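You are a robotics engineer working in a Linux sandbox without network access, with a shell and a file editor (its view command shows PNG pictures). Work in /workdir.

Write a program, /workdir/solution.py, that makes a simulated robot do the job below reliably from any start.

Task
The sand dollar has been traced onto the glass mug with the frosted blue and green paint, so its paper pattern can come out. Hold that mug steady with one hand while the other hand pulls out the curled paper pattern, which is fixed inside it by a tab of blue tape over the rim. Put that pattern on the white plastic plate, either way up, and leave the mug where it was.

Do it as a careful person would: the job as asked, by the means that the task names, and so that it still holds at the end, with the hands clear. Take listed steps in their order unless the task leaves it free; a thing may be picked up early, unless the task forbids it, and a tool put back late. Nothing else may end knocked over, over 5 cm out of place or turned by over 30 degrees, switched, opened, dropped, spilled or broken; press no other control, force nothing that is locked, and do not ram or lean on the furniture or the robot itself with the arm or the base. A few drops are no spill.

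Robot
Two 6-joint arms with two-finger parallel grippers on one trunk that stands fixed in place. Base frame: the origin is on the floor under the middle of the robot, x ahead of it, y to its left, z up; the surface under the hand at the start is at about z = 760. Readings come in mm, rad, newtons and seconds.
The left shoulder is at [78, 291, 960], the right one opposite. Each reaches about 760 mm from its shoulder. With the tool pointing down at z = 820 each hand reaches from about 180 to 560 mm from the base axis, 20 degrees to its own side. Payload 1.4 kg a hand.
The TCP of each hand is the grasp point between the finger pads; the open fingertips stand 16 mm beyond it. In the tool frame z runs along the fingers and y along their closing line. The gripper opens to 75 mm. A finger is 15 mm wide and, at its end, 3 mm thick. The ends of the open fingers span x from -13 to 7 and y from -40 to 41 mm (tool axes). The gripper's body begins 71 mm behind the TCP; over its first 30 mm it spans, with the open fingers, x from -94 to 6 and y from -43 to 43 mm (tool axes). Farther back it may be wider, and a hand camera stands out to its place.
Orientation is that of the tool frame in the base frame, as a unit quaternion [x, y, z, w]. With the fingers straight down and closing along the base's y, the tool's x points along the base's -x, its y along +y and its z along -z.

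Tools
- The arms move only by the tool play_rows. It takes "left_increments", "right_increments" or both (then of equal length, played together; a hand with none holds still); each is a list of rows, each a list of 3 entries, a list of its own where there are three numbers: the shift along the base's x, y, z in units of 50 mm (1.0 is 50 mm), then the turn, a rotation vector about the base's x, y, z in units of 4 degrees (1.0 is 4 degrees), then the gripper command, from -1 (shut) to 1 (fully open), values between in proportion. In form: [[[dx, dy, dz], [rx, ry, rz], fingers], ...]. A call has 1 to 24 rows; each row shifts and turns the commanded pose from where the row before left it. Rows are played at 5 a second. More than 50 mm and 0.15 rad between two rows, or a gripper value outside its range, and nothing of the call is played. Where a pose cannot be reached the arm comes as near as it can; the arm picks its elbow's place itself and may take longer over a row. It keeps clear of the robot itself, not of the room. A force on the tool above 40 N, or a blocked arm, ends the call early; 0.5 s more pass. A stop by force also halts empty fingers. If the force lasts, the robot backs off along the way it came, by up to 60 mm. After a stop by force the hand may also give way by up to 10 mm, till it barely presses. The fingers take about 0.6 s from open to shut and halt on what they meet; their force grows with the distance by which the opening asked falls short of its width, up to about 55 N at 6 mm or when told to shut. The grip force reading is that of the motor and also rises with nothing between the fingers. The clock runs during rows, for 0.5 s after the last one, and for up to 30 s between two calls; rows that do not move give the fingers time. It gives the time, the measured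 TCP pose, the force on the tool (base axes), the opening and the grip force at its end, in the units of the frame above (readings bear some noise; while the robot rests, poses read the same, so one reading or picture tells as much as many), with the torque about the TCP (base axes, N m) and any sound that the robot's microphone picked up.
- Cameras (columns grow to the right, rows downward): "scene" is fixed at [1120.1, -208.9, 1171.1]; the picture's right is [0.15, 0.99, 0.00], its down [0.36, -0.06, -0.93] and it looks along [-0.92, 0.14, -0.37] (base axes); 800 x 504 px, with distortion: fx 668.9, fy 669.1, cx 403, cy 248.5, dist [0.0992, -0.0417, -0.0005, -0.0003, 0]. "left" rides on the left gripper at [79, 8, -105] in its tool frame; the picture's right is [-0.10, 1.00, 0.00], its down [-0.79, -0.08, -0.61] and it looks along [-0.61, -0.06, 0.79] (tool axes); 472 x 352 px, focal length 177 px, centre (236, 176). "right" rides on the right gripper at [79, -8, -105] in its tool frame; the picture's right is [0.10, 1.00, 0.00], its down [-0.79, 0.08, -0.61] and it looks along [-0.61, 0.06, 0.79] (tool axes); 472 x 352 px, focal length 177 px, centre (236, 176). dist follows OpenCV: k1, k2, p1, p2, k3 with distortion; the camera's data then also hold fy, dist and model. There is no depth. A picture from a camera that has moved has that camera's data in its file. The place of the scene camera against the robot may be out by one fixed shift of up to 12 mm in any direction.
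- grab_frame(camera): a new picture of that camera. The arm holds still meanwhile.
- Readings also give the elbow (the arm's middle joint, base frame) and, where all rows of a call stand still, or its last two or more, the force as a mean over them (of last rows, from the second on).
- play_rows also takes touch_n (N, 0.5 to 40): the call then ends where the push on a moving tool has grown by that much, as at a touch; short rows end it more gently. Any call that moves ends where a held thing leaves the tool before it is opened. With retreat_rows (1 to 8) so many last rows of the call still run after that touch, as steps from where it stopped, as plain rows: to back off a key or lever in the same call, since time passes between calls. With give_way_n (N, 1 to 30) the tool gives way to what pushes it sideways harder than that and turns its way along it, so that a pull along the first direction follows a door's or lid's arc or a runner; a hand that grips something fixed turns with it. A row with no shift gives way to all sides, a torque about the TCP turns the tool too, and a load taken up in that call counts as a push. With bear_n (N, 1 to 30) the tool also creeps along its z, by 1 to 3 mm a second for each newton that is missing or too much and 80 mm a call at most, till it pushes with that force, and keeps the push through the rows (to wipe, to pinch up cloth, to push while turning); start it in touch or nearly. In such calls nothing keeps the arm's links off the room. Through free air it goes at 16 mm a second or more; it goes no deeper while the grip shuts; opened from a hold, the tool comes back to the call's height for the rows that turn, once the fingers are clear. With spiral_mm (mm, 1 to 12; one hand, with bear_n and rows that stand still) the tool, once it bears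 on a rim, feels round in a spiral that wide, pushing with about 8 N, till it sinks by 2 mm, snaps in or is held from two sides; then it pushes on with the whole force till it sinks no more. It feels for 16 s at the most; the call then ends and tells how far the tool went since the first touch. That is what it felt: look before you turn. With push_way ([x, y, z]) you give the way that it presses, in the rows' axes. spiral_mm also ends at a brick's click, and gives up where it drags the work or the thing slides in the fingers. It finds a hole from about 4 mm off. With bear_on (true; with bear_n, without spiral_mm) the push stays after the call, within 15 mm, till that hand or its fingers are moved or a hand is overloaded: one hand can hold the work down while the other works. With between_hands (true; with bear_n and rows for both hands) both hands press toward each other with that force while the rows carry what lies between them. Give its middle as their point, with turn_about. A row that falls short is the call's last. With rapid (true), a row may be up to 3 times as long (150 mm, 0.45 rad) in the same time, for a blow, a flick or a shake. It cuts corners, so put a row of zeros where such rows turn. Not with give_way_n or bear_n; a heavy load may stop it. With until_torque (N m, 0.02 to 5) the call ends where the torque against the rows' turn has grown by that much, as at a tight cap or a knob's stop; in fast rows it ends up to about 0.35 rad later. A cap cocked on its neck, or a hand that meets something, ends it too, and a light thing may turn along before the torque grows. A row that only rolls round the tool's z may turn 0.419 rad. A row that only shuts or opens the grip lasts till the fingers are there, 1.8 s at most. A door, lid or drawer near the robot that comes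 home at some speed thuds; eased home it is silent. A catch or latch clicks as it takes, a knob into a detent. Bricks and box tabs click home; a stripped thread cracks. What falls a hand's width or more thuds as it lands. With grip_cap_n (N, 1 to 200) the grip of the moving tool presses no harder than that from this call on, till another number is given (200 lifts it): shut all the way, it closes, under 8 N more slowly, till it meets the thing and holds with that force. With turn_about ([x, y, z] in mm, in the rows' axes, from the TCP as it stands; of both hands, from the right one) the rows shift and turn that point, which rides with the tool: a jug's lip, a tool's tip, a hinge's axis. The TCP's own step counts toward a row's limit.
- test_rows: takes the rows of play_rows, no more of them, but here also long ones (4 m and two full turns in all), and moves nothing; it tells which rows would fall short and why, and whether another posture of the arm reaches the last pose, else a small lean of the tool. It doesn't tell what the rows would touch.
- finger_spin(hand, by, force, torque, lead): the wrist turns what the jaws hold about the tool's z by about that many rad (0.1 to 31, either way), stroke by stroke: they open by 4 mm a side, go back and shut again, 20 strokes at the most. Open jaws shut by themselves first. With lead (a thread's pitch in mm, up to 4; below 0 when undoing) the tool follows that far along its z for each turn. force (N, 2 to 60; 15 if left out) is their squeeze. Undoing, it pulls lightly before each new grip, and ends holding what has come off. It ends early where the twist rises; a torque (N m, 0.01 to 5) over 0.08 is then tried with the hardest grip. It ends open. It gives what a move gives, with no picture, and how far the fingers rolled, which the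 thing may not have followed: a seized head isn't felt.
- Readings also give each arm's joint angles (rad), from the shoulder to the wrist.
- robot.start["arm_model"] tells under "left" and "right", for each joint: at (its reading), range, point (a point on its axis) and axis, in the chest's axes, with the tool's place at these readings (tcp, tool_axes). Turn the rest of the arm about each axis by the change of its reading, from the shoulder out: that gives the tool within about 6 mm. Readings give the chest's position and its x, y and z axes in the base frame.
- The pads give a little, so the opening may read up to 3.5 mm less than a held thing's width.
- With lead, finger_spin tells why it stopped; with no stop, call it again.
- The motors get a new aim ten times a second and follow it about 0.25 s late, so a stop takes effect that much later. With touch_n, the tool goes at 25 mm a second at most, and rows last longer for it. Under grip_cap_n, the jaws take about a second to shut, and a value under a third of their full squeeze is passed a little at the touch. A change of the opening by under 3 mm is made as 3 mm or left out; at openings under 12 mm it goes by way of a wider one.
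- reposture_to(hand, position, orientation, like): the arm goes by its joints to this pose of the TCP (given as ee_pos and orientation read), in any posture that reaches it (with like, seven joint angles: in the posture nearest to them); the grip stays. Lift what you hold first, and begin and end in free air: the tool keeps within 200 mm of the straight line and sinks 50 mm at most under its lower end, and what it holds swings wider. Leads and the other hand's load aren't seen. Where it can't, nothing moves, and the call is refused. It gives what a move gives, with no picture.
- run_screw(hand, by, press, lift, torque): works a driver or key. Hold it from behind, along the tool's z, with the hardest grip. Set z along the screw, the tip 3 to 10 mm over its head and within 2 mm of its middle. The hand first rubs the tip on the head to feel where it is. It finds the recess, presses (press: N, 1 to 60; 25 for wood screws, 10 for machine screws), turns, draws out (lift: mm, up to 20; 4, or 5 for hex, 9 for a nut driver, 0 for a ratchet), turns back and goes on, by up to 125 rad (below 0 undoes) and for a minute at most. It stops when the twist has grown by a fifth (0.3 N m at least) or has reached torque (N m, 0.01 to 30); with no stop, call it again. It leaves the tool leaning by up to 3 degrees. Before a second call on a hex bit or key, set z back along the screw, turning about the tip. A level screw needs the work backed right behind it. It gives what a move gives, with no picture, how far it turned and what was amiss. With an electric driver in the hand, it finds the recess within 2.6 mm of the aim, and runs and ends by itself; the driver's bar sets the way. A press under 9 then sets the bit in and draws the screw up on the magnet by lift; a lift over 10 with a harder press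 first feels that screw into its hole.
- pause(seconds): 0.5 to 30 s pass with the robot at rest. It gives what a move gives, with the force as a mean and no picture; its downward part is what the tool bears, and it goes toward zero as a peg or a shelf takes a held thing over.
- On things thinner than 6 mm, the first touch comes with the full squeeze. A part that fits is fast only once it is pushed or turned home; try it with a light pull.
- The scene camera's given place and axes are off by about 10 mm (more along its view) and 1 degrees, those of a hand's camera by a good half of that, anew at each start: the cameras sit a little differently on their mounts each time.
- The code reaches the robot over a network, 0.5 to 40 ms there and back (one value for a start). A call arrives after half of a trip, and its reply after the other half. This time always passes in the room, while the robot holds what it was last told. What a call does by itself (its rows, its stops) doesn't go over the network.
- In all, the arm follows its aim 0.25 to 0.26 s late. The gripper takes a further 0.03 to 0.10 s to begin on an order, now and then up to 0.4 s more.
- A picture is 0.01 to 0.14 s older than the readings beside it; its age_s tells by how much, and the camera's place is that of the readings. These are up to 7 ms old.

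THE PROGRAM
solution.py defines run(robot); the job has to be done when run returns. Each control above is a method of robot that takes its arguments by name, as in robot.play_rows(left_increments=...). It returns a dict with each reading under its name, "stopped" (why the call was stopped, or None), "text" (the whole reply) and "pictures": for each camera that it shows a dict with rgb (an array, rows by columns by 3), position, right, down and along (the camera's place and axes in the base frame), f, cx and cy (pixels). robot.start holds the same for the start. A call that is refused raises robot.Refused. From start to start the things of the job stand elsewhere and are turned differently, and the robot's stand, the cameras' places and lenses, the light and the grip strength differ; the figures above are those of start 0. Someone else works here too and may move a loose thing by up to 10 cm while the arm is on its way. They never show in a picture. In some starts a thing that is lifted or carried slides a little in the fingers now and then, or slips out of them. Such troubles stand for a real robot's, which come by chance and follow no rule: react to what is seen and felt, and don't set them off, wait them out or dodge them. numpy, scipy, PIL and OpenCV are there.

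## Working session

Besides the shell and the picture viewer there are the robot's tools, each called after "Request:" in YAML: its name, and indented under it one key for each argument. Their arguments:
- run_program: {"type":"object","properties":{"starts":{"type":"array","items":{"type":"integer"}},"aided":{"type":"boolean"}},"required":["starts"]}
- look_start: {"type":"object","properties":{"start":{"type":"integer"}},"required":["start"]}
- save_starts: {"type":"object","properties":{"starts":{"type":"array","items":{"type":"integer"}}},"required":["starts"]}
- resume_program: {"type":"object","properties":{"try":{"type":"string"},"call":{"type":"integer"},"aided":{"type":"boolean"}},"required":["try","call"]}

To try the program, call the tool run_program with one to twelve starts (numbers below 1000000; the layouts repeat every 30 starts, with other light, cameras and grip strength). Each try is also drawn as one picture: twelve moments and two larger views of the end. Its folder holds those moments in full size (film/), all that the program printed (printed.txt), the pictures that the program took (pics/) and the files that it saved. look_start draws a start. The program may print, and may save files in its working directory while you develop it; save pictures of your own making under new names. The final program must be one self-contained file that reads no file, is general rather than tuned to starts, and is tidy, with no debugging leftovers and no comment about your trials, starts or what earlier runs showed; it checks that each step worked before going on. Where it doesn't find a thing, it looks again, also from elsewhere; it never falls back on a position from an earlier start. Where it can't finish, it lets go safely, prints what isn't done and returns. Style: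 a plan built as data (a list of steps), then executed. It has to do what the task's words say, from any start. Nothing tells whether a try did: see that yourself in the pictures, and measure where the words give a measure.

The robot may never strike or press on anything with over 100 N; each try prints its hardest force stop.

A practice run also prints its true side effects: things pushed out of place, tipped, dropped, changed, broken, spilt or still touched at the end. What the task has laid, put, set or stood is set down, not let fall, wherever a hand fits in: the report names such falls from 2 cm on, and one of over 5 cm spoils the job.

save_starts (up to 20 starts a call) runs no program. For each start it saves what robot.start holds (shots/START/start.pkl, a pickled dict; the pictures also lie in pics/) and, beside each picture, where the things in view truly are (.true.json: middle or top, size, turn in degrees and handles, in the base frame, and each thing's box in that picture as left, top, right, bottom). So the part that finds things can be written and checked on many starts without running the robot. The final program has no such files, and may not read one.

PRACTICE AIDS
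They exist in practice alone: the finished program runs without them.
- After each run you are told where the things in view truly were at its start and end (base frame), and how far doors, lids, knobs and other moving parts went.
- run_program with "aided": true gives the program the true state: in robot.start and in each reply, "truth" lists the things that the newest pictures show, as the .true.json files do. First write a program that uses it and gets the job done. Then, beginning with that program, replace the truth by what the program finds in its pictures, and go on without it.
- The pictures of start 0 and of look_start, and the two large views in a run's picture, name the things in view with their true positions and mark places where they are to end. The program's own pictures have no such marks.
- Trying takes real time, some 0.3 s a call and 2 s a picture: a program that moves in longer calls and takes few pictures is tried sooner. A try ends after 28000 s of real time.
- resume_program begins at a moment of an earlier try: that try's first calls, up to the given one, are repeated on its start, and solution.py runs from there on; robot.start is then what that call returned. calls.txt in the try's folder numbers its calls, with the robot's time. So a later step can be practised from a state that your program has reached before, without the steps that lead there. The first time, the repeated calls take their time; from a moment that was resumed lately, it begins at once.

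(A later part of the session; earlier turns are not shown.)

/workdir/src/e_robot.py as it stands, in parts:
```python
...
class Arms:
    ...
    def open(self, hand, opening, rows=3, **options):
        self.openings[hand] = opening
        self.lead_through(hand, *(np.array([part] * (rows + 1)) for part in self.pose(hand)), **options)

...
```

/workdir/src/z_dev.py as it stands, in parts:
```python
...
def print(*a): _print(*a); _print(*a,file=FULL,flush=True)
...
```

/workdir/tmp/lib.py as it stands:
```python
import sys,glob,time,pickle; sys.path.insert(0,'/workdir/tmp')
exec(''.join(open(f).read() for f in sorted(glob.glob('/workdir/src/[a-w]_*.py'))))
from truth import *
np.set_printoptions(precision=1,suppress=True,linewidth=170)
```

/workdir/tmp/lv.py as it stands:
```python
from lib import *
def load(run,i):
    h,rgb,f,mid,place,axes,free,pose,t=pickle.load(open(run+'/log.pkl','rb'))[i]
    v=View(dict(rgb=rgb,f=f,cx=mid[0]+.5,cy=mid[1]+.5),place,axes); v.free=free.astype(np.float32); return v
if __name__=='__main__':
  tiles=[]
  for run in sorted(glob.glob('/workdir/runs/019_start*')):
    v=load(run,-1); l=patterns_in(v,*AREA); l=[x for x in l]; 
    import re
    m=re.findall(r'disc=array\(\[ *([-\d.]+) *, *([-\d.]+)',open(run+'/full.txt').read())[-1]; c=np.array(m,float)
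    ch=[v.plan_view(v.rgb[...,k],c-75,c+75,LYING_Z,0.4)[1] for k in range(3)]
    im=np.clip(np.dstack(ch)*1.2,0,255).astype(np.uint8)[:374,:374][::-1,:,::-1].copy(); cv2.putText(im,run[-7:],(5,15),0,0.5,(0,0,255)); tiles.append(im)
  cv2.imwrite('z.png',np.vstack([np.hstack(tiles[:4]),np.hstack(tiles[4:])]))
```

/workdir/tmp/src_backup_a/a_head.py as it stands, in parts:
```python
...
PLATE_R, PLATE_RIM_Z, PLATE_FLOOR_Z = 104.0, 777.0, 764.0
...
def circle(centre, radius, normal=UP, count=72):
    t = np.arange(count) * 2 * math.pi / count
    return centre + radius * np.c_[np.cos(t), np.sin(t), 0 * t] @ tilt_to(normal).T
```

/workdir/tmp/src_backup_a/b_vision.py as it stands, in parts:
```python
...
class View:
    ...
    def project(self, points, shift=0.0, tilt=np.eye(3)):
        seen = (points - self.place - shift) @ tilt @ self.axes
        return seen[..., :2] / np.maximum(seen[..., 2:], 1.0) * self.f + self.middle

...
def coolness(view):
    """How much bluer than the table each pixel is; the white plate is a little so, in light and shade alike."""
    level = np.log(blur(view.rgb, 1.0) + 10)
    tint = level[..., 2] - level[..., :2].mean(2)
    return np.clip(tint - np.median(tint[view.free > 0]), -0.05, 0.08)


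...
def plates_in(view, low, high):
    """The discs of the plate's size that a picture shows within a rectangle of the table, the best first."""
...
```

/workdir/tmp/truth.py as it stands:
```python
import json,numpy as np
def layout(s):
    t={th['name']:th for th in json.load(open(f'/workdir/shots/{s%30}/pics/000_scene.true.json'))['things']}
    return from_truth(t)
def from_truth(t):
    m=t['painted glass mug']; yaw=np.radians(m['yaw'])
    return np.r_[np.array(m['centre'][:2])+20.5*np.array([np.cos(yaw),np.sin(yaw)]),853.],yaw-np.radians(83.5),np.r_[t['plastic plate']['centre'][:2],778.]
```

Request:
run_program:
  starts: [4113,4123,4135,4110,4117,4118,4119,4121,4124,4125,4126,4137]

```text
start 4113: the program ran to its end; ended at 99 s after 55 calls; force stops 0; side effects: none; picture: runs/030_start4113/film.png
truly, at the start (base frame, mm): painted glass mug middle [414.0, 130.0, 807.0], turned -35.0 degrees; taped pattern middle [420.0, 77.0, 822.0], turned -35.0 degrees; plastic plate middle [460.0, -245.0, 769.0], turned -54.0 degrees; blank glass mug middle [663.0, 681.0, 807.0], turned 70.0 degrees; mixing cup middle [670.0, -385.0, 780.0], turned -90.0 degrees
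truly, at the end (base frame, mm): painted glass mug middle [421.0, 128.0, 807.0], turned -34.0 degrees; taped pattern middle [452.0, -242.0, 774.0], turned -11.0 degrees; plastic plate middle [460.0, -245.0, 769.0], turned -54.0 degrees; stirring stick middle [620.0, -500.0, 761.0], turned -84.0 degrees
truly, parts that move: grey bottle flip lid turns from 0 (shut) to 150 (open) degrees: -0 at the start, -0 to -0 on the way, -0 at the end
roles right 10.3 (352, 48) (124, 62) 0.0 
Done.

start 4123: the program ran to its end; ended at 110 s after 64 calls; force stops 0; side effects: none; picture: runs/030_start4123/film.png
truly, at the start (base frame, mm): painted glass mug middle [451.0, 105.0, 807.0], turned -64.0 degrees; taped pattern middle [431.0, 56.0, 822.0], turned -64.0 degrees; plastic plate middle [545.0, -208.0, 769.0], turned -93.0 degrees
truly, at the end (base frame, mm): painted glass mug middle [450.0, 106.0, 807.0], turned -64.0 degrees; taped pattern middle [508.0, -193.0, 775.0], turned -60.0 degrees; plastic plate middle [545.0, -206.0, 769.0], turned -94.0 degrees
roles left 9.5 (352, 54) (119, 38) -50.0 
Done.

start 4135: the program ran to its end; ended at 103 s after 57 calls; force stops 0; side effects: none; picture: runs/030_start4135/film.png
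truly, at the start (base frame, mm): painted glass mug middle [520.0, 215.0, 807.0], turned -75.0 degrees; taped pattern middle [490.0, 170.0, 822.0], turned -75.0 degrees; plastic plate middle [428.0, -200.0, 769.0], turned -59.0 degrees
truly, at the end (base frame, mm): painted glass mug middle [526.0, 214.0, 807.0], turned -77.0 degrees; taped pattern middle [420.0, -171.0, 774.0], turned -116.0 degrees; plastic plate middle [418.0, -175.0, 769.0], turned -62.0 degrees; stirring stick middle [620.0, -500.0, 761.0], turned -84.0 degrees
truly, parts that move: grey bottle flip lid turns from 0 (shut) to 150 (open) degrees: -0 at the start, -0 to -0 on the way, -0 at the end
roles left 15.0 (352, 54) (126, 62) -50.0 
Done.

start 4110: the program ran to its end; ended at 98 s after 55 calls; force stops 0; side effects: none; picture: runs/030_start4110/film.png
truly, at the start (base frame, mm): painted glass mug middle [465.0, 138.0, 807.0], turned -123.0 degrees; taped pattern middle [412.0, 130.0, 822.0], turned -123.0 degrees; plastic plate middle [413.0, -216.0, 769.0], turned -47.0 degrees
truly, at the end (base frame, mm): painted glass mug middle [467.0, 137.0, 807.0], turned -123.0 degrees; taped pattern middle [410.0, -226.0, 769.0], turned -171.0 degrees; plastic plate middle [413.0, -216.0, 769.0], turned -47.0 degrees; stirring stick middle [620.0, -500.0, 761.0], turned -84.0 degrees
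truly, parts that move: grey bottle flip lid turns from 0 (shut) to 150 (open) degrees: -0 at the start, -0 to -0 on the way, -0 at the end
roles right 6.8 (8, 48) (208, -10) 0.0 
Done.

start 4117: the program ran to its end; ended at 97 s after 55 calls; force stops 0; side effects: none; picture: runs/030_start4117/film.png
truly, at the start (base frame, mm): painted glass mug middle [416.0, 249.0, 807.0], turned 151.0 degrees; taped pattern middle [404.0, 301.0, 822.0], turned 151.0 degrees; plastic plate middle [355.0, -153.0, 769.0], turned 24.0 degrees; masking tape roll middle [691.0, 359.0, 772.0], turned -65.0 degrees; primer cap middle [758.0, 321.0, 841.0], turned -6.0 degrees; primer bottle middle [758.0, 321.0, 803.0], turned -6.0 degrees; upturned paint cap middle [745.0, 171.0, 768.0], turned -70.0 degrees
truly, at the end (base frame, mm): painted glass mug middle [421.0, 254.0, 807.0], turned 144.0 degrees; taped pattern middle [347.0, -141.0, 774.0], turned -166.0 degrees; plastic plate middle [355.0, -153.0, 769.0], turned 24.0 degrees; stirring stick middle [570.0, -450.0, 761.0], turned -84.0 degrees; mixing cup middle [620.0, -335.0, 780.0], turned -90.0 degrees
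roles left 7.6 (5, 12) (231, 62) 0.0 
Done.

start 4118: the program ran to its end; ended at 101 s after 55 calls; force stops 0; side effects: none; picture: runs/030_start4118/film.png
truly, at the start (base frame, mm): painted glass mug middle [470.0, 76.0, 807.0], turned -114.0 degrees; taped pattern middle [419.0, 59.0, 822.0], turned -114.0 degrees; plastic plate middle [416.0, -342.0, 769.0], turned -9.0 degrees
truly, at the end (base frame, mm): painted glass mug middle [469.0, 75.0, 807.0], turned -114.0 degrees; taped pattern middle [404.0, -348.0, 769.0], turned 168.0 degrees; plastic plate middle [416.0, -342.0, 769.0], turned -9.0 degrees; stirring stick middle [620.0, -500.0, 761.0], turned -84.0 degrees
truly, parts that move: grey bottle flip lid turns from 0 (shut) to 150 (open) degrees: -0 at the start, -0 to -0 on the way, -0 at the end
roles right 6.7 (8, 42) (206, 38) 0.0 
Done.

start 4119: the program ran to its end; ended at 96 s after 55 calls; force stops 0; side effects: none; picture: runs/030_start4119/film.png
truly, at the start (base frame, mm): painted glass mug middle [485.0, 1.0, 807.0], turned -146.0 degrees; taped pattern middle [433.0, 15.0, 822.0], turned -146.0 degrees; plastic plate middle [411.0, -302.0, 769.0], turned -105.0 degrees; mixing cup middle [670.0, -385.0, 780.0], turned -90.0 degrees
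truly, at the end (base frame, mm): painted glass mug middle [489.0, 6.0, 807.0], turned -152.0 degrees; taped pattern middle [400.0, -305.0, 769.0], turned 55.0 degrees; plastic plate middle [411.0, -302.0, 769.0], turned -105.0 degrees; stirring stick middle [620.0, -500.0, 761.0], turned -84.0 degrees
truly, parts that move: grey bottle flip lid turns from 0 (shut) to 150 (open) degrees: -0 at the start, -0 to -0 on the way, -0 at the end
roles left 7.7 (6, 24) (197, 54) 0.0 
Done.

start 4121: the program ran to its end; ended at 101 s after 55 calls; force stops 0; side effects: none; picture: runs/030_start4121/film.png
truly, at the start (base frame, mm): painted glass mug middle [399.0, 65.0, 807.0], turned 109.0 degrees; taped pattern middle [425.0, 111.0, 822.0], turned 109.0 degrees; plastic plate middle [414.0, -302.0, 769.0], turned 70.0 degrees; mixing cup middle [620.0, -335.0, 780.0], turned -90.0 degrees
truly, at the end (base frame, mm): painted glass mug middle [398.0, 70.0, 807.0], turned 113.0 degrees; taped pattern middle [405.0, -311.0, 769.0], turned 59.0 degrees; plastic plate middle [414.0, -302.0, 769.0], turned 70.0 degrees; stirring stick middle [570.0, -450.0, 761.0], turned -84.0 degrees; mixing cup middle [620.0, -335.0, 780.0], turned -90.0 degrees
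truly, parts that move: grey bottle flip lid turns from 0 (shut) to 150 (open) degrees: -0 at the start, -0 to -0 on the way, -0 at the end
roles left 7.0 (6, 24) (158, 54) 0.0 
Done.

start 4124: the program ran to its end; ended at 89 s after 53 calls; force stops 0; side effects: none; picture: runs/030_start4124/film.png
truly, at the start (base frame, mm): painted glass mug middle [353.0, 39.0, 807.0], turned -47.0 degrees; taped pattern middle [348.0, -14.0, 822.0], turned -47.0 degrees; plastic plate middle [407.0, -233.0, 769.0], turned -4.0 degrees; mixing cup middle [620.0, -435.0, 780.0], turned -90.0 degrees
truly, at the end (base frame, mm): painted glass mug middle [355.0, 37.0, 807.0], turned -45.0 degrees; taped pattern middle [399.0, -243.0, 774.0], turned -24.0 degrees; plastic plate middle [407.0, -233.0, 769.0], turned -4.0 degrees; stirring stick middle [570.0, -550.0, 761.0], turned -84.0 degrees; mixing cup middle [620.0, -435.0, 780.0], turned -90.0 degrees
roles right 6.6 (356, 0) (191, 38) 0.0 
Done.

start 4125: the program ran to its end; ended at 260 s after 127 calls; force stops 0; side effects: none; picture: runs/030_start4125/film.png
truly, at the start (base frame, mm): painted glass mug middle [493.0, 142.0, 807.0], turned -98.0 degrees; taped pattern middle [448.0, 112.0, 822.0], turned -98.0 degrees; plastic plate middle [520.0, -273.0, 769.0], turned 51.0 degrees; mixing cup middle [720.0, -435.0, 780.0], turned -90.0 degrees
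truly, at the end (base frame, mm): painted glass mug middle [488.0, 138.0, 807.0], turned -98.0 degrees; taped pattern middle [521.0, -269.0, 769.0], turned 168.0 degrees; plastic plate middle [520.0, -273.0, 769.0], turned 51.0 degrees
roles right 6.6 (8, 48) (220, 30) 0.0 
Couldn't lay the pattern on the plate: the plate stands elsewhere now.
Couldn't lay the pattern on the plate: the plate stands elsewhere now.
Couldn't lay the pattern on the plate: the plate stands elsewhere now.
Couldn't lay the pattern on the plate: the plate stands elsewhere now.
Couldn't lay the pattern on the plate: the plate stands elsewhere now.
Couldn't lay the pattern on the plate: the plate stands elsewhere now.
Not done: the pattern is to lie on the plate.

start 4126: the program ran to its end; ended at 106 s after 57 calls; force stops 0; side effects: none; picture: runs/030_start4126/film.png
truly, at the start (base frame, mm): painted glass mug middle [443.0, 95.0, 807.0], turned -146.0 degrees; taped pattern middle [391.0, 109.0, 822.0], turned -146.0 degrees; plastic plate middle [387.0, -164.0, 769.0], turned 24.0 degrees; masking tape roll middle [691.0, 309.0, 772.0], turned -65.0 degrees; upturned paint cap middle [745.0, 121.0, 768.0], turned -70.0 degrees; primer bottle middle [758.0, 271.0, 803.0], turned -6.0 degrees
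truly, at the end (base frame, mm): painted glass mug middle [440.0, 95.0, 807.0], turned -143.0 degrees; taped pattern middle [377.0, -157.0, 769.0], turned 51.0 degrees; plastic plate middle [387.0, -164.0, 769.0], turned 24.0 degrees; stirring stick middle [570.0, -500.0, 761.0], turned -84.0 degrees; mixing cup middle [620.0, -385.0, 780.0], turned -90.0 degrees
truly, parts that move: grey bottle flip lid turns from 0 (shut) to 150 (open) degrees: -0 at the start, -0 to -0 on the way, -0 at the end
roles left 7.5 (4, 0) (179, 38) 0.0 
Done.

start 4137: the program ran to its end; ended at 98 s after 54 calls; force stops 0; side effects: none; picture: runs/030_start4137/film.png
truly, at the start (base frame, mm): painted glass mug middle [506.0, 240.0, 807.0], turned -128.0 degrees; taped pattern middle [452.0, 237.0, 822.0], turned -128.0 degrees; plastic plate middle [455.0, -120.0, 769.0], turned -16.0 degrees; masking tape roll middle [741.0, 309.0, 772.0], turned -65.0 degrees; primer cap middle [808.0, 271.0, 841.0], turned -6.0 degrees
truly, at the end (base frame, mm): painted glass mug middle [512.0, 244.0, 807.0], turned -136.0 degrees; taped pattern middle [440.0, -114.0, 774.0], turned -112.0 degrees; plastic plate middle [455.0, -120.0, 769.0], turned -16.0 degrees; stirring stick middle [620.0, -500.0, 761.0], turned -84.0 degrees
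truly, parts that move: grey bottle flip lid turns from 0 (shut) to 150 (open) degrees: -0 at the start, -0 to -0 on the way, -0 at the end
roles left 8.9 (4, 0) (171, 62) 0.0 
Done.
```

```bash
cd /workdir; sed -n '/let go of the mug/,$p' runs/030_start4125/full.txt | cut -c1-190 | head -36; echo; sed -n '/pull the pattern/,$p' runs/030_start4135/full.txt | cut -c1-190
```

```text
t64 let go of the mug
           t67 move left [522.1 160.4 927.4] miss [ 3.6  2.7 -3.1] [ 0.4 -0.1 -0.1] q [-23  62 126  86 -31  57] [-4.2, -0.3, -2.9]
t67 lay the pattern on the plate
           t70 joints left 2 at [ 303.6  465.6 1050.8] miss [2.9 0.9 5.9]
           t71 joints right 2 at [441.1 119.  981. ] miss [ 0.2 -0.2 -1. ]
           route [ 0 80  0  0] 3 [292.9  39.5 137.5 236.3] [532.2 291.1  79.  130.7] 0.1s
           t79 joints right 3 at [ 513.  -301.9  880. ] miss [-1.2 -0.4 -0.9]
Couldn't lay the pattern on the plate: the plate stands elsewhere now.
t79 raise the hands
           t82 joints right 2 at [ 520.2 -304.3  982.5] miss [ 0.4 -0.7  2. ]
t82 find the plate
           t86 joints right 2 at [ 301.9 -464.8 1044.1] miss [ 1.2 -0.1 -0.8]
           t91 joints left 2 at [ 414.8 -134.1  939. ] miss [ 0.7 -0.1  0.5]
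    t91 plate left [ 520.5 -265.   777. ]
           t94 joints left 2 at [ 431.8 -150.2  945. ] miss [1.8 1.  1.4]
    t94 plate left [ 520.2 -264.2  777. ]
t94 find the mug
           t98 joints left 2 at [ 440.4  151.6 1008.8] miss [ 3.9  4.4 -3.8]
    t98 mug left (array([486.6, 119.2]), 182, False)
           t100 joints left 2 at [479.5 121.8 966. ] miss [2.2 0.3 2.3]
    t100 mug left (array([486. , 116.8]), 182, False)
t100 lay the pattern on the plate
           t106 joints left 2 at [ 305.   466.8 1045.5] miss [4.3 2.1 0.6]
           route [ 0 80  0  0] 3 [518.3 540.5 208.8 123. ] [532.  284.4  79.  132.2] 0.0s
           t110 joints right 3 at [ 516.6 -299.8  879.6] miss [ 0.8  0.8 -1.3]
Couldn't lay the pattern on the plate: the plate stands elsewhere now.
t110 raise the hands
           t113 joints right 2 at [ 520.8 -299.2  976.6] miss [-2.7  2.2 -3.9]
t113 find the plate
           t117 joints right 2 at [ 300.3 -462.9 1045.8] miss [-0.4  1.8  0.9]
           t122 joints left 2 at [ 413.8 -135.3  943.7] miss [-1.5 -2.   5.2]
    t122 plate left [ 519.5 -265.7  777. ]
           t125 joints left 2 at [ 431.9 -149.2  941.5] miss [ 2.7  2.6 -2.1]
    t125 plate left [ 520.3 -264.2  777. ]
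t125 find the mug
           t128 joints left 2 at [ 433.1  142.1 1011.7] miss [ 1.8  0.2 -0.9]

t30 pull the pattern out
           t34 joints left 2 at [453.8 217.1 947.5] miss [ 1.7 -0.5  0.2]
       rim #10 [ 8.7 -1.1 16.2] [-3.8  1.7] sup 0.62 h 91 3
           t37 move left [461.9 201.7 930.4] miss [ 0.2  0.2 -1.3] [ 0.1  0.2 -0.1] q [  1  20 203  29 -84  86] [0.9, 0.9, -0.7]
       rim #11 [-1.9  0.4  1.2] [-3.8  1.6] sup 0.51 h 63 1
           t41 move left [469.7 185.9 900.6] miss [-1.9  1.3 -0.6] [-0.1  0.2  0.2] q [ -3  26 209  13 -81  80] [0.9, 1.0, 2.2]
       rim #12 [-4.7  2.2 -2.2] [-2.4  0.7] sup 0.38 h 31 5
           t44 move left [474.1 173.2 870.5] miss [-0.5  0.1 -1.2] [-0.1  0.  -0.2] q [ -8  36 209   4 -78  77] [-5.0, 0.0, 0.9]
    t48 left [476.8 173.8 870.1] [-1.2, 0.9, 1.5] 10.0 ['heard: pop']
    t48 shut left 10.0 29.5 [476.8 173.8 870.1]
           t49 move left [476.1 174.  888.1] miss [ 0.7 -0.3 -0.8] [-0.1 -0.5  0.1] q [ -8  32 206   8 -77  77] [0.4, 0.5, -3.6]
           t51 move left [475.  190.  914.9] miss [0.9 0.1 1.2] [ 0.2  0.1 -0.1] q [ -3  27 198  26 -79  83] [1.0, -0.4, -1.5]
           t52 move left [470.3 208.7 941.5] miss [3.2 0.1 1.4] [ 0.1 -0.8 -0.4] q [  2  22 193  40 -83  90] [1.0, -0.9, -1.8]
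           t54 move left [461.1 225.1 968.9] miss [-1.9  0.6 -0. ] [0.1 0.1 0. ] q [  7  16 188  56 -85  95] [-2.8, -1.8, -3.4]
           t55 joints left 2 at [457.6 225.5 991.2] miss [-0.6 -0.1  1.8]
t55 let go of the mug
           t59 move right [537.9 145.1 936.8] miss [-0.5  0.4 -3.9] [-0.1  0.1 -0.4] q [ 70  83 122  -1  26 -20] [9.7, 8.3, -1.4]
t59 lay the pattern on the plate
           t64 joints right 2 at [ 299.5 -463.1 1045.4] miss [-1.2  1.6  0.5]
           route [ 0 80  0  0] 3 [501.5  52.9 150.6 216. ] [262.2 194.1  79.   93.8] 0.1s
           t69 joints left 3 at [ 400.1 -166.1  879.1] miss [-2.1  1.1 -1.4]
           t71 move left [ 392.6 -184.2  837. ] miss [-1.1  0.3 -1.7] [0.1 0.6 0.1] q [-96  77 183 -40 -30 176] [0.5, 0.5, 2.2]
       fit_plate [-6.6  2.9 -5.5] [-0.9  8.6] sup 0.39 h 139
           t72 move left [ 386.7 -180.9  810.7] miss [ 1.2 -1.   1.3] [-0.4  0.  -0.1] q [-95  84 189 -60 -32 173] [0.4, -1.2, 3.0]
           t74 move left [ 386.9 -183.3  794.9] miss [ 4.4 -6.  13. ] [-2.  -1.5  0.3] q [-96  89 186 -66 -31 173] [-2.7, 4.5, 1.7]
           t74 move left [ 386.9 -183.3  794.9] miss [ 5.2 -5.  12.1] [-1.8 -1.9 -0.1] q [-96  89 186 -66 -31 175] [-0.2, -1.1, 2.0]
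           t75 move left [ 386.9 -183.3  794.9] miss [ 2.3 -5.4 11.1] [-1.8 -1.8 -0.2] q [-96  89 187 -67 -31 174] [-0.1, 0.4, 4.8]
           t76 move left [ 386.9 -183.3  794.9] miss [ 4.3 -3.9 10.5] [-1.9 -1.6 -0. ] q [-96  89 187 -67 -31 174] [-1.5, 1.6, 5.0]
           t80 move left [ 385.6 -173.   810.6] miss [-3.7  2.3 -7.2] [ 1.   0.7 -0.1] q [-95  84 195 -66 -33 174] [1.9, -4.2, -1.9]
           t81 move left [ 378.2 -144.5  818.1] miss [ -4.1   7.1 -14.1] [2.4 2.1 0.1] q [-92  76 209 -68 -35 175] [1.4, -4.2, -3.7]
           t83 move left [ 374.1 -137.4  869. ] miss [-3.9  4.1 -6.6] [ 1.5  0.9 -0.2] q [-92  55 209 -44 -35 175] [-0.3, 0.2, -0.1]
t83 see that the pattern lies on the plate
           t86 joints right 2 at [ 434.8 -193.6  922. ] miss [1.8 1.2 1.3]
       patterns #15 [Lying(disc=array([ 435.6, -180.8,  770. ]), tab=array([ 406.9, -156.8,  770. ]))]
t86 raise the hands
           t88 move left [ 370.8 -133.1  888. ] miss [-2.2  3.  -5. ] [ 0.6  0.6 -0. ] q [-92  48 207 -34 -36 175] [1.2, -1.0, -3.9]
t88 raise the hands
t88 see where the mug stands
           t92 joints left 2 at [427.  215.  993.7] miss [-1.   0.6 -1.9]
    t92 mug left (array([531.7, 190.1]), 204, False)
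           t95 joints left 2 at [504.6 196.7 960.8] miss [4.7 0.8 1.5]
    t95 mug left (array([531.5, 189.6]), 204, False)
t95 carry the mug back
t95 raise the hands
t95 park the arms
           t100 joints left 2 at [ 295.5  466.9 1043.3] miss [-5.2  2.2 -1.6]
           t103 joints right 2 at [ 301.3 -468.3 1044.9] miss [ 0.6 -3.6 -0. ]
Done.
```

```bash
cd /workdir/tmp; cat > p1.py <<'EOF'
from lv import *
def draw(v,rings,sc=1.5):
    im=cv2.resize(v.rgb[...,::-1].astype(np.uint8),None,fx=sc,fy=sc,interpolation=cv2.INTER_CUBIC)
    for r,col in zip(rings,((0,0,255),(0,200,0),(255,0,0))):
        for u in v.project(circle(r.centre,PLATE_R,r.normal,60)): cv2.circle(im,tuple(np.round((u+.5)*sc-.5).astype(int).tolist()),1,col,-1)
    return im
if __name__=='__main__':
  tiles=[]
  for run,times in (('030_start4125',(79,110)),('030_start4135',(69,71))):
    run='/workdir/runs/'+run; L=pickle.load(open(run+'/log.pkl','rb'))
    for t in times:
        i=int(np.argmin([abs(l[-1]-t) for l in L])); v=load(run,i); c=np.array([520,-265.]) if '4125' in run else np.array([428,-200.])
        rings=plates_in(v,c-110,c+110); print(run,i,L[i][0],v.place,[(r.centre,np.degrees(r.normal[:2]),round(r.support,2)) for r in rings])
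        tiles.append(draw(v,rings))
  cv2.imwrite('../z.png',np.vstack([np.hstack(tiles[:2]),np.hstack(tiles[2:])]))
EOF
python p1.py
```

```text
/workdir/runs/030_start4125 17 right [ 409.7 -250.2  928. ] [(array([ 524.2, -289. ,  766.5]), array([-6.3, -3.4]), 0.38)]
/workdir/runs/030_start4125 22 right [ 413.  -248.7  927.6] []
/workdir/runs/030_start4135 13 left [451.6 -75.9 949.7] [(array([ 416.4, -216.2,  789.5]), array([-1.6,  1.6]), 0.45), (array([ 421.6, -218.9,  782. ]), array([-1. ,  5.1]), 0.44)]
/workdir/runs/030_start4135 14 left [442.7 -87.8 897.8] [(array([ 417.7, -213.1,  790.2]), array([0.4, 0.8]), 0.42)]
```

View /workdir/z.png

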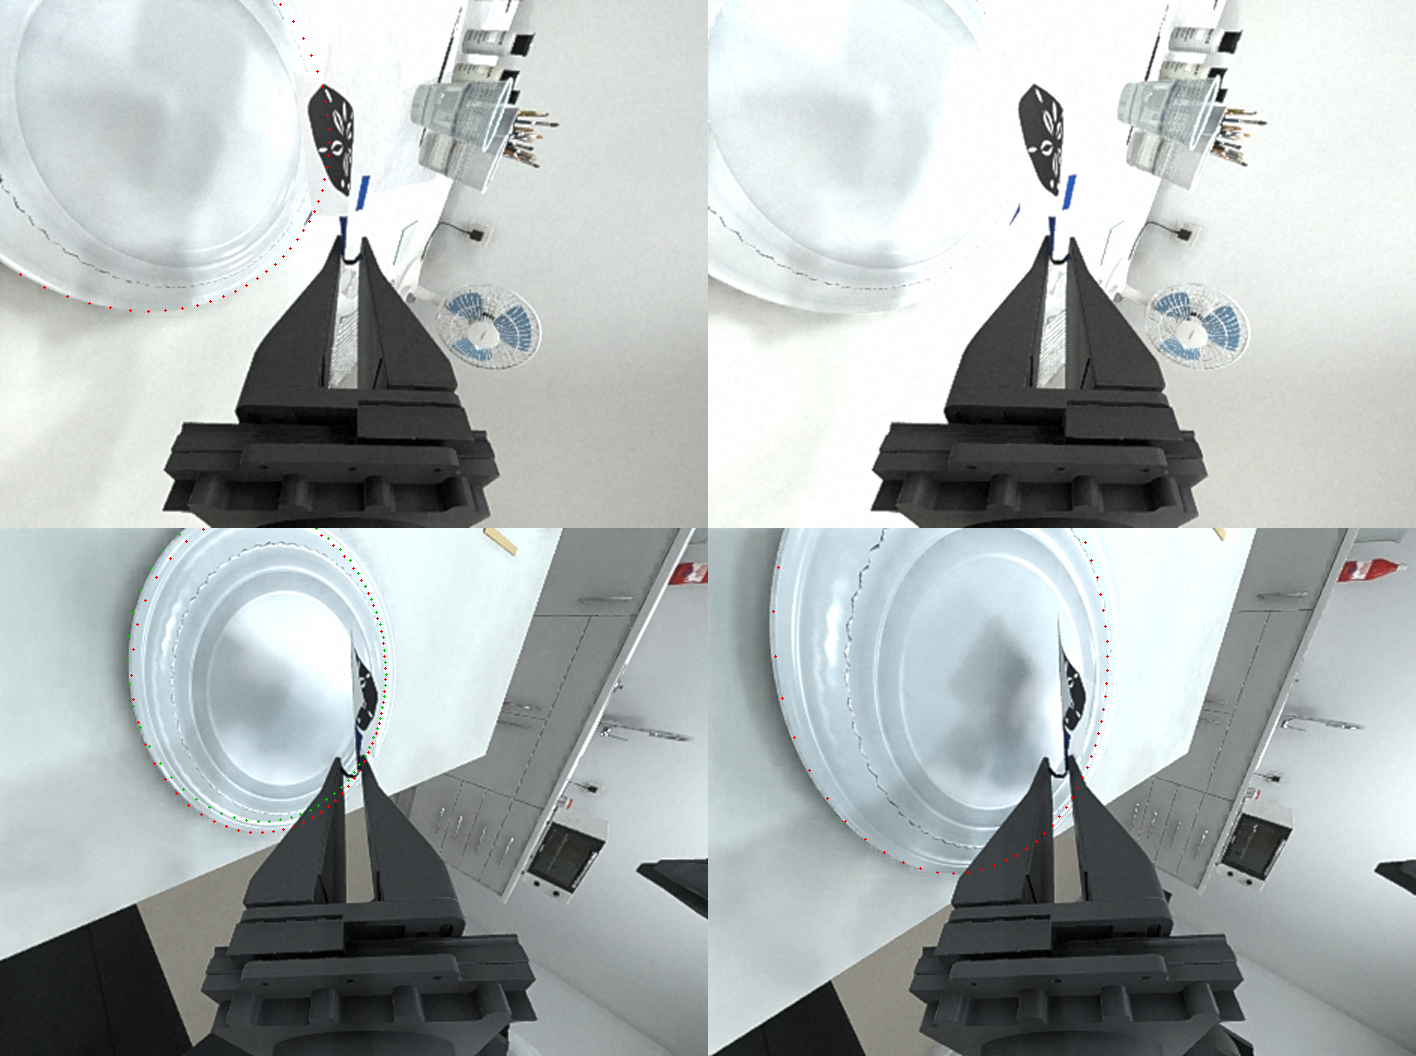

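```bash
cd /workdir/tmp; cat > cm.py <<'EOF'
from lib import *
run=sys.argv[1]; hand=sys.argv[2]
C=pickle.load(open('/workdir/runs/%s/calls.pkl'%run,'rb'))
cmd=np.array(C[0][1][hand+'_ee_pos'],float); prev=cmd.copy()
for k,r in C[1:]:
    rows=k.get(hand+'_increments')
    p=np.array(r[hand+'_ee_pos'])
    if rows:
        d=50*np.sum([x[0] for x in rows],0); cmd=cmd+d
        print('t%.0f'%r['time_s'],len(rows),'asked',d,'went',p-prev,'  sum(cmd)-read',cmd-p,'F',np.array(r[hand+'_force']),r['stopped'])
    prev=p
EOF
python cm.py 030_start4135 left
```

```text
t8 6 asked [170.7 -36.4  10.6] went [168.6 -34.1  13.4]   sum(cmd)-read [ 2.  -2.5 -2.8] F [0.2 0.6 0.8] None
t13 12 asked [-197.9  272.    88.1] went [-193.1  270.2   84.5]   sum(cmd)-read [-2.8 -0.7  0.7] F [5.2 2.9 4. ] None
t34 16 asked [ 155.  -248.1 -103. ] went [ 154.6 -247.3  -97.3]   sum(cmd)-read [-1.8 -1.5 -5. ] F [1.6 0.6 2.4] None
t37 4 asked [  8.5 -14.6 -11.9] went [  8.3 -15.2 -18.4]   sum(cmd)-read [-1.5 -0.8  1.6] F [ 0.9  0.9 -0.7] None
t41 4 asked [  6.3 -15.9 -36.9] went [  5.7 -14.7 -29.1]   sum(cmd)-read [-0.9 -2.  -6.2] F [0.9 1.  2.2] None
t44 4 asked [  9.5 -14.3 -26.2] went [  5.8 -13.9 -30.7]   sum(cmd)-read [ 2.7 -2.3 -1.7] F [-5.   0.   0.9] None
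t48 7 asked [0. 0. 0.] went [3.2 0.5 0.8]   sum(cmd)-read [-0.5 -2.8 -2.5] F [-1.2  0.9  1.5] None
t49 4 asked [ 0.3  1.  25.9] went [ 0.  -0.1 17.2]   sum(cmd)-read [-0.2 -1.8  6.2] F [ 0.4  0.5 -3.6] None
t51 6 asked [-0.7 18.6 28.6] went [-0.9 16.4 28.8]   sum(cmd)-read [0.  0.4 6. ] F [ 1.  -0.4 -1.5] None
t52 5 asked [-5.4 18.7 26. ] went [-2.4 18.7 26.8]   sum(cmd)-read [-3.   0.4  5.2] F [ 1.  -0.9 -1.8] None
t54 6 asked [-10.8  16.4  28.4] went [-14.3  16.9  26. ]   sum(cmd)-read [ 0.5 -0.2  7.6] F [-2.8 -1.8 -3.4] None
t55 4 asked [-1.5 -0.1 20.5] went [-1.6 -0.2 22.3]   sum(cmd)-read [ 0.6 -0.1  5.9] F [ 3.   0.  -0.8] None
t69 20 asked [ -56.6 -395.5 -119.3] went [ -57.6 -391.6 -112.5]   sum(cmd)-read [ 1.5 -4.  -1.3] F [ 0.6  0.9 -0.2] None
t71 5 asked [-13.1 -14.5 -49.5] went [ -8.6 -17.8 -43.8]   sum(cmd)-read [-3.  -0.6 -7. ] F [0.5 0.5 2.2] None
t72 3 asked [ -2.3   5.6 -24.8] went [ -3.6   2.  -23.3]   sum(cmd)-read [-1.8  3.  -8.5] F [ 0.4 -1.2  3. ] None
t74 3 asked [  0.1  -6.6 -11.6] went [ 3.4 -7.4 -4.1]   sum(cmd)-read [ -5.    3.8 -16. ] F [-2.7  4.5  1.7] None
t74 1 asked [ -3.6   9.  -14.5] went [ 0.8  1.  -0.9]   sum(cmd)-read [ -9.4  11.8 -29.6] F [-0.2 -1.1  2. ] None
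t75 1 asked [-6.9  2.  -8.5] went [-2.9 -0.4 -1. ]   sum(cmd)-read [-13.4  14.2 -37.2] F [-0.1  0.4  4.8] None
t76 1 asked [ 0.8  5.6 -7.4] went [ 2.   1.5 -0.6]   sum(cmd)-read [-14.6  18.3 -44. ] F [-1.5  1.6  5. ] None
t77 3 asked [0. 0. 0.] went [-3.2  3.7 -7.1]   sum(cmd)-read [-11.4  14.6 -36.9] F [-0.7  1.1  4.9] None
t79 3 asked [0. 0. 0.] went [ 0.8 -1.7  3. ]   sum(cmd)-read [-12.2  16.3 -39.9] F [-1.2  2.1  5.3] None
t80 3 asked [ 3.3  4.5 35.6] went [-6.9 14.5  2.1]   sum(cmd)-read [-2.   6.2 -6.4] F [ 1.9 -4.2 -1.9] None
t81 5 asked [-3.9 26.5 14.5] went [-7.8 33.3  0.6]   sum(cmd)-read [ 1.8 -0.6  7.5] F [ 1.4 -4.2 -3.7] None
t83 6 asked [-2.   2.6 59.9] went [-3.9  4.1 58.4]   sum(cmd)-read [ 3.7 -2.   9. ] F [-0.3  0.2 -0.1] None
t88 3 asked [-1.9  2.4 21.3] went [-2.2  3.  20.1]   sum(cmd)-read [ 3.4 -2.8  9.7] F [ 1.2 -1.  -3.9] None
t92 22 asked [ 55.8 350.3 108. ] went [ 58.4 345.1 110.7]   sum(cmd)-read [0.8 2.3 7. ] F [ 2.6 -0.8 -1.8] None
t95 4 asked [ 76.9 -21.9 -42.7] went [ 77.6 -18.3 -32.9]   sum(cmd)-read [ 0.1 -1.2 -2.8] F [-6.6  2.9 -2.1] None
t100 12 asked [-210.5  270.2   85.2] went [-209.1  270.2   82.5]   sum(cmd)-read [-1.2 -1.3 -0.1] F [5.8 2.3 3.9] None
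```

```bash
cd /workdir; for d in runs/018_* runs/022_* runs/030_*; do echo "$(basename $d): $(awk '/lay the pattern on the plate/{f=1} f&&/fit_plate/{g=1; printf "%s | ", $0; next} g&&/move/{match($0,/miss \[[^]]*\]/); printf "%s ", substr($0,RSTART+5,RLENGTH-5)} /see that|Couldn/{if(g)exit}' $d/full.txt | tr -s ' ' | cut -c1-260)"; done
```

```text
018_start10:  fit_plate [-1.3 -0.6 -0.9] [-1. 0.] sup 0.77 h 150 | [-0.2 -1. 1.5] [-1.8 3.2 -8.5] [-0.5 1.4 2. ] [-0.6 -1.1 1.4] 
018_start12:  fit_plate [-1.2 -0.4 -0.8] [-1. -0.5] sup 0.68 h 101 | [-1.6 0.6 -0.8] [0.5 0.5 0.6] [-0.2 0.2 -0.1] [0.7 1. 0.5] 
018_start19:  fit_plate [-1.7 4.3 -1.3] [-2. 5.5] sup 0.44 h 133 | [ 1.5 -0.4 3.3] [-1.5 0.5 -2.1] [ 0.5 0.7 -3.6] [ 0.5 -0.2 -1.1] [0. 1.2 0.2] 
018_start2:  fit_plate [ 0.3 1.6 -4. ] [ 5.6 -2.1] sup 0.62 h 140 | [ 0.3 -0.1 1.6] [-0.6 -0.3 0.6] [-0.4 0.2 -0.3] [ 3.1 -2.2 2. ] 
018_start20:  fit_plate [-2. -0.2 -2.5] [-1.7 -1.4] sup 0.38 h 114 | [-0.2 -1. -2.1] [-1.3 -1.1 -4.1] [-0.2 0.8 1.1] [ 0.5 -0.6 -0.7] 
018_start25:  fit_plate [-1.5 2. -0.8] [-0.9 4.1] sup 0.50 h 133 | [-0.4 -0.3 0.2] [-1.8 -0.9 -4. ] [ 1.8 1.2 -0.2] [0.7 0.3 0.7] 
018_start27:  fit_plate [ 2. -2.6 -2.2] [ 2.6 -2.4] sup 0.40 h 110 | [-0.5 0.1 0.1] [-0.8 -1.1 1.4] [-0.9 0. 1.1] [-1.5 -0.3 0.8] 
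018_start8:  fit_plate [ 4. 1.3 -0.8] [1.2 0.6] sup 0.70 h 87 | [-0.5 -0.4 3. ] [ 0.7 -0.9 2.9] [-1.5 0.1 -4.2] [1.1 0.6 0.3] [ 0.5 -1.8 0.5] 
022_start3001:  fit_plate [ 4.4 -1. -2.1] [ 4.7 -2.7] sup 0.54 h 105 | [0.6 1.6 0.1] [-1.3 -0.2 -2. ] [-0.9 0.6 -2.1] [-0.8 -0.7 1.1] 
022_start3002:  fit_plate [-1.6 0.9 -5. ] [ 5. -1.8] sup 0.47 h 120 | [-1.4 0.8 -2.1] [-0.2 0. -1. ] [-0.2 -0.2 -1.9] [-0.6 0.6 0. ] [-1.3 -1.8 0.3] 
022_start3003:  fit_plate [-3.1 1.1 6.3] [-2.3 7.2] sup 0.57 h 139 | [ 4. -3.7 16.7] [ 5.4 -6.1 16.1] 
022_start3004:  fit_plate [ 2.4 -3.9 1.2] [ 4.5 -5.3] sup 0.53 h 116 | [ 0.6 0.8 -0.5] [ 0.1 0.3 -1.6] [-0.2 0.1 2. ] [-0.3 -1. 1.2] 
022_start3005:  fit_plate [-2.6 0.1 0.1] [-3.3 1.7] sup 0.57 h 86 | [ 1.2 -1.2 4.1] [ 1.3 -1.9 3.7] [ 2.4 -2.5 3.6] [ 1.9 -2.7 3.5] [-2.2 1.6 -5.1] [-0.6 1. -1.2] [-0.3 1.1 -1.7] 
022_start3006:  fit_plate [ 1.9 -1. -0.6] [3.4 0.1] sup 0.62 h 132 | [-1.2 2. -0.7] [-0.2 0.3 -0.4] [-0.1 -0.3 1.8] [0.8 0.1 1.6] 
022_start3010:  fit_plate [-1.8 -0.7 -1.3] [-1. 0.] sup 0.69 h 157 | [-0.5 -0.5 0. ] [-0. 2.6 -2.4] [-0.4 0.7 0.2] [-0.2 -1.6 0.4] 
022_start3012:  fit_plate [-0.8 -0.4 -1.2] [-0.8 -0.6] sup 0.69 h 102 | [-2.5 -0.4 -1.9] [2.5 0.5 0.9] [-0.4 -0.1 -0.6] [-0.3 -0.2 -0.4] [-1. 0.4 0.3] 
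022_start3017:  fit_plate [-3.4 1.7 -1.3] [-2. 0.4] sup 0.44 h 114 | [0.5 0.6 0.6] [-0.6 0.9 -1.5] [0.2 0.4 0.4] [-0.3 -0.8 0.9] 
022_start3020:  fit_plate [-0.8 -1.7 -4.3] [-1.3 -1.2] sup 0.33 h 115 | [ 0.4 -0.8 -0.9] [-0.8 -0.9 -2.4] [-0.3 0.2 -0.6] [ 0. 0.3 -0.5] 
022_start3025:  fit_plate [-0.6 2.5 -4. ] [-3.1 0. ] sup 0.36 h 131 | [-0.2 -1.4 2. ] [ 0.2 0.4 -2.9] [-0.5 1.9 -2.7] [-1.5 0.6 -0.7] 
022_start3027:  fit_plate [ 3.4 0. -1.9] [ 1.1 -1.7] sup 0.61 h 93 | [0. 0.4 0.7] [-0.4 -0.1 -0.6] [-0.9 0.4 -1.7] [ 0.3 0.8 -0.7] 
030_start4110:  fit_plate [-2.9 1.5 -2.5] [-3.1 2. ] sup 0.56 h 112 | [-1.7 0.4 -2.4] [-0.1 -0.6 -0.4] [-0.2 0.2 -1.6] [-1.1 -0. 0.2] [0.1 0.5 0. ] 
030_start4113:  fit_plate [-0.1 -0.8 -1.8] [ 0.4 -0.7] sup 0.57 h 119 | [-0.9 0.7 -0.8] [-0.6 -0. -0.2] [ 1.2 0.1 -0.7] [ 0.5 0. -0.7] [-1.2 -0.8 0.6] 
030_start4117:  fit_plate [-0.4 0.1 -1.9] [-3.6 0.4] sup 0.62 h 87 | [-0.6 0.1 -0.4] [ 1.4 0.9 -0.4] [-0.2 0.7 -2.4] [ 1.1 -0.7 1.2] [-1.2 1.2 -1. ] 
030_start4118:  fit_plate [ 1.3 -3.7 -2.3] [ 1. -2.1] sup 0.50 h 106 | [-1.2 0. -0.6] [ 0.2 0.1 -0.7] [-1.1 0.8 -2.9] [-0.3 -0.2 2.2] [ 0.9 1.1 -0.9] 
030_start4119:  fit_plate [ 1.7 0.1 -1.8] [ 1. -0.5] sup 0.50 h 130 | [ 0.2 -0.9 2.4] [-0.1 -0.1 -0.3] [-1.2 0.8 -5.6] [-0. -0.5 -0.4] [ 0.8 0.2 -0.1] 
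030_start4121:  fit_plate [-1.7 0.9 -0.9] [1.2 4.3] sup 0.59 h 132 | [ 1.4 0.2 -0.4] [ 0.3 -0.5 4. ] [-1.2 -1.1 0.5] [-0.1 0.3 -5.7] [-0.7 0.7 -2.5] [1.2 1.1 0.3] 
030_start4123:  fit_plate [-0.6 5.1 1.6] [-1.3 7.8] sup 0.50 h 136 | [ 0.1 -1.5 8.2] [-0.2 1. -3.3] [ 2.1 -1.9 10.6] [ 3.5 -1.6 9.9] [ 1.7 -3.2 9. ] [ 2.8 -2.2 8.4] [-2.5 1.5 -8.1] [-1.3 0.7 -3.2] [-0.9 1.9 0.4] 
030_start4124:  fit_plate [-1.2 -0.1 -1.3] [-1.4 0.1] sup 0.69 h 133 | [-1.1 0.1 -1. ] [-1. 0.6 -0.1] [ 0.9 -0.7 0.5] [ 0.5 0. -1. ] [ 0.9 -0.9 0.1] 
030_start4125:  fit_plate [-1.2 -0.2 0.1] [-2.3 -1.1] sup 0.24 h 107 | 
030_start4126:  fit_plate [-2. 0.7 0.3] [-1.7 3.1] sup 0.72 h 166 | [-1.6 1.9 -0.8] [-1.1 2. -2.6] [ 2.6 -1.5 2. ] [-0.4 0.1 -0.7] [-0.6 0.6 -2.7] [ 0.4 -0.3 0.6] [-0.4 1.3 -2.2] 
030_start4135:  fit_plate [-6.6 2.9 -5.5] [-0.9 8.6] sup 0.39 h 139 | [ 1.2 -1. 1.3] [ 4.4 -6. 13. ] [ 5.2 -5. 12.1] [ 2.3 -5.4 11.1] [ 4.3 -3.9 10.5] [-3.7 2.3 -7.2] [ -4.1 7.1 -14.1] [-3.9 4.1 -6.6] 
030_start4137:  fit_plate [ 4.6 0.4 -1.7] [ 1.3 -2.3] sup 0.71 h 84 | [-1.9 0.2 -0.8] [0.1 0.9 0.1] [-0. 0.9 -2.1] [-0.2 -0.8 0.1] [ 0.2 -0.1 1.2] 
```

```bash
cd /workdir/tmp; cat > p2.py <<'EOF'
from p1 import *
import re
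def layviews(run):
    txt=open(run+'/full.txt').read(); L=pickle.load(open(run+'/log.pkl','rb'))
    i=txt.index('lay the pattern'); j=txt.index('fit_plate',i); t=int(re.findall(r't(\d+) ',txt[:j])[-1])
    k=int(np.argmin([abs(l[-1]-t) for l in L]))
    plate=np.array(re.findall(r'plate \w+ \[ *([-\d.]+) +([-\d.]+)',txt[:j])[-1],float)
    return k-1,k,plate
if __name__=='__main__':
  tiles=[]
  for run in ('030_start4135','030_start4123','022_start3003','022_start3020'):
    run='/workdir/runs/'+run; a,b,c=layviews(run); v=load(run,a)
    rings=plates_in(v,c-110,c+110); print(run,[(r.centre,np.degrees(r.normal[:2]),round(r.support,2)) for r in rings])
    im=draw(v,rings,2)[:480,:620]
    cool=np.clip((coolness(v)+0.05)/0.13*255,0,255).astype(np.uint8)
    v.rgb=np.dstack([cool]*3); 
    tiles.append(np.vstack([im,draw(v,[],2)[:480,:620]]))
  cv2.imwrite('../z.png',np.hstack(tiles[:3]))
EOF
python p2.py
```

```text
/workdir/runs/030_start4135 [(array([ 421.3, -218.6,  782. ]), array([-1.2,  5.2]), 0.46), (array([ 416.4, -216.3,  789.6]), array([-1.6,  1.5]), 0.44)]
/workdir/runs/030_start4123 [(array([ 538.8, -229.5,  801.1]), array([-1.9,  7.4]), 0.72), (array([ 538.8, -229.5,  801.1]), array([-1.9,  7.4]), 0.72)]
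/workdir/runs/022_start3003 [(array([ 441.7, -270.4,  807.2]), array([-3.3,  1.3]), 0.39)]
/workdir/runs/022_start3020 [(array([506.4,  -2.1, 792.5]), array([-0.3,  0.6]), 0.42), (array([509.3,  -9.3, 781.6]), array([-4.1,  1.1]), 0.38)]
```

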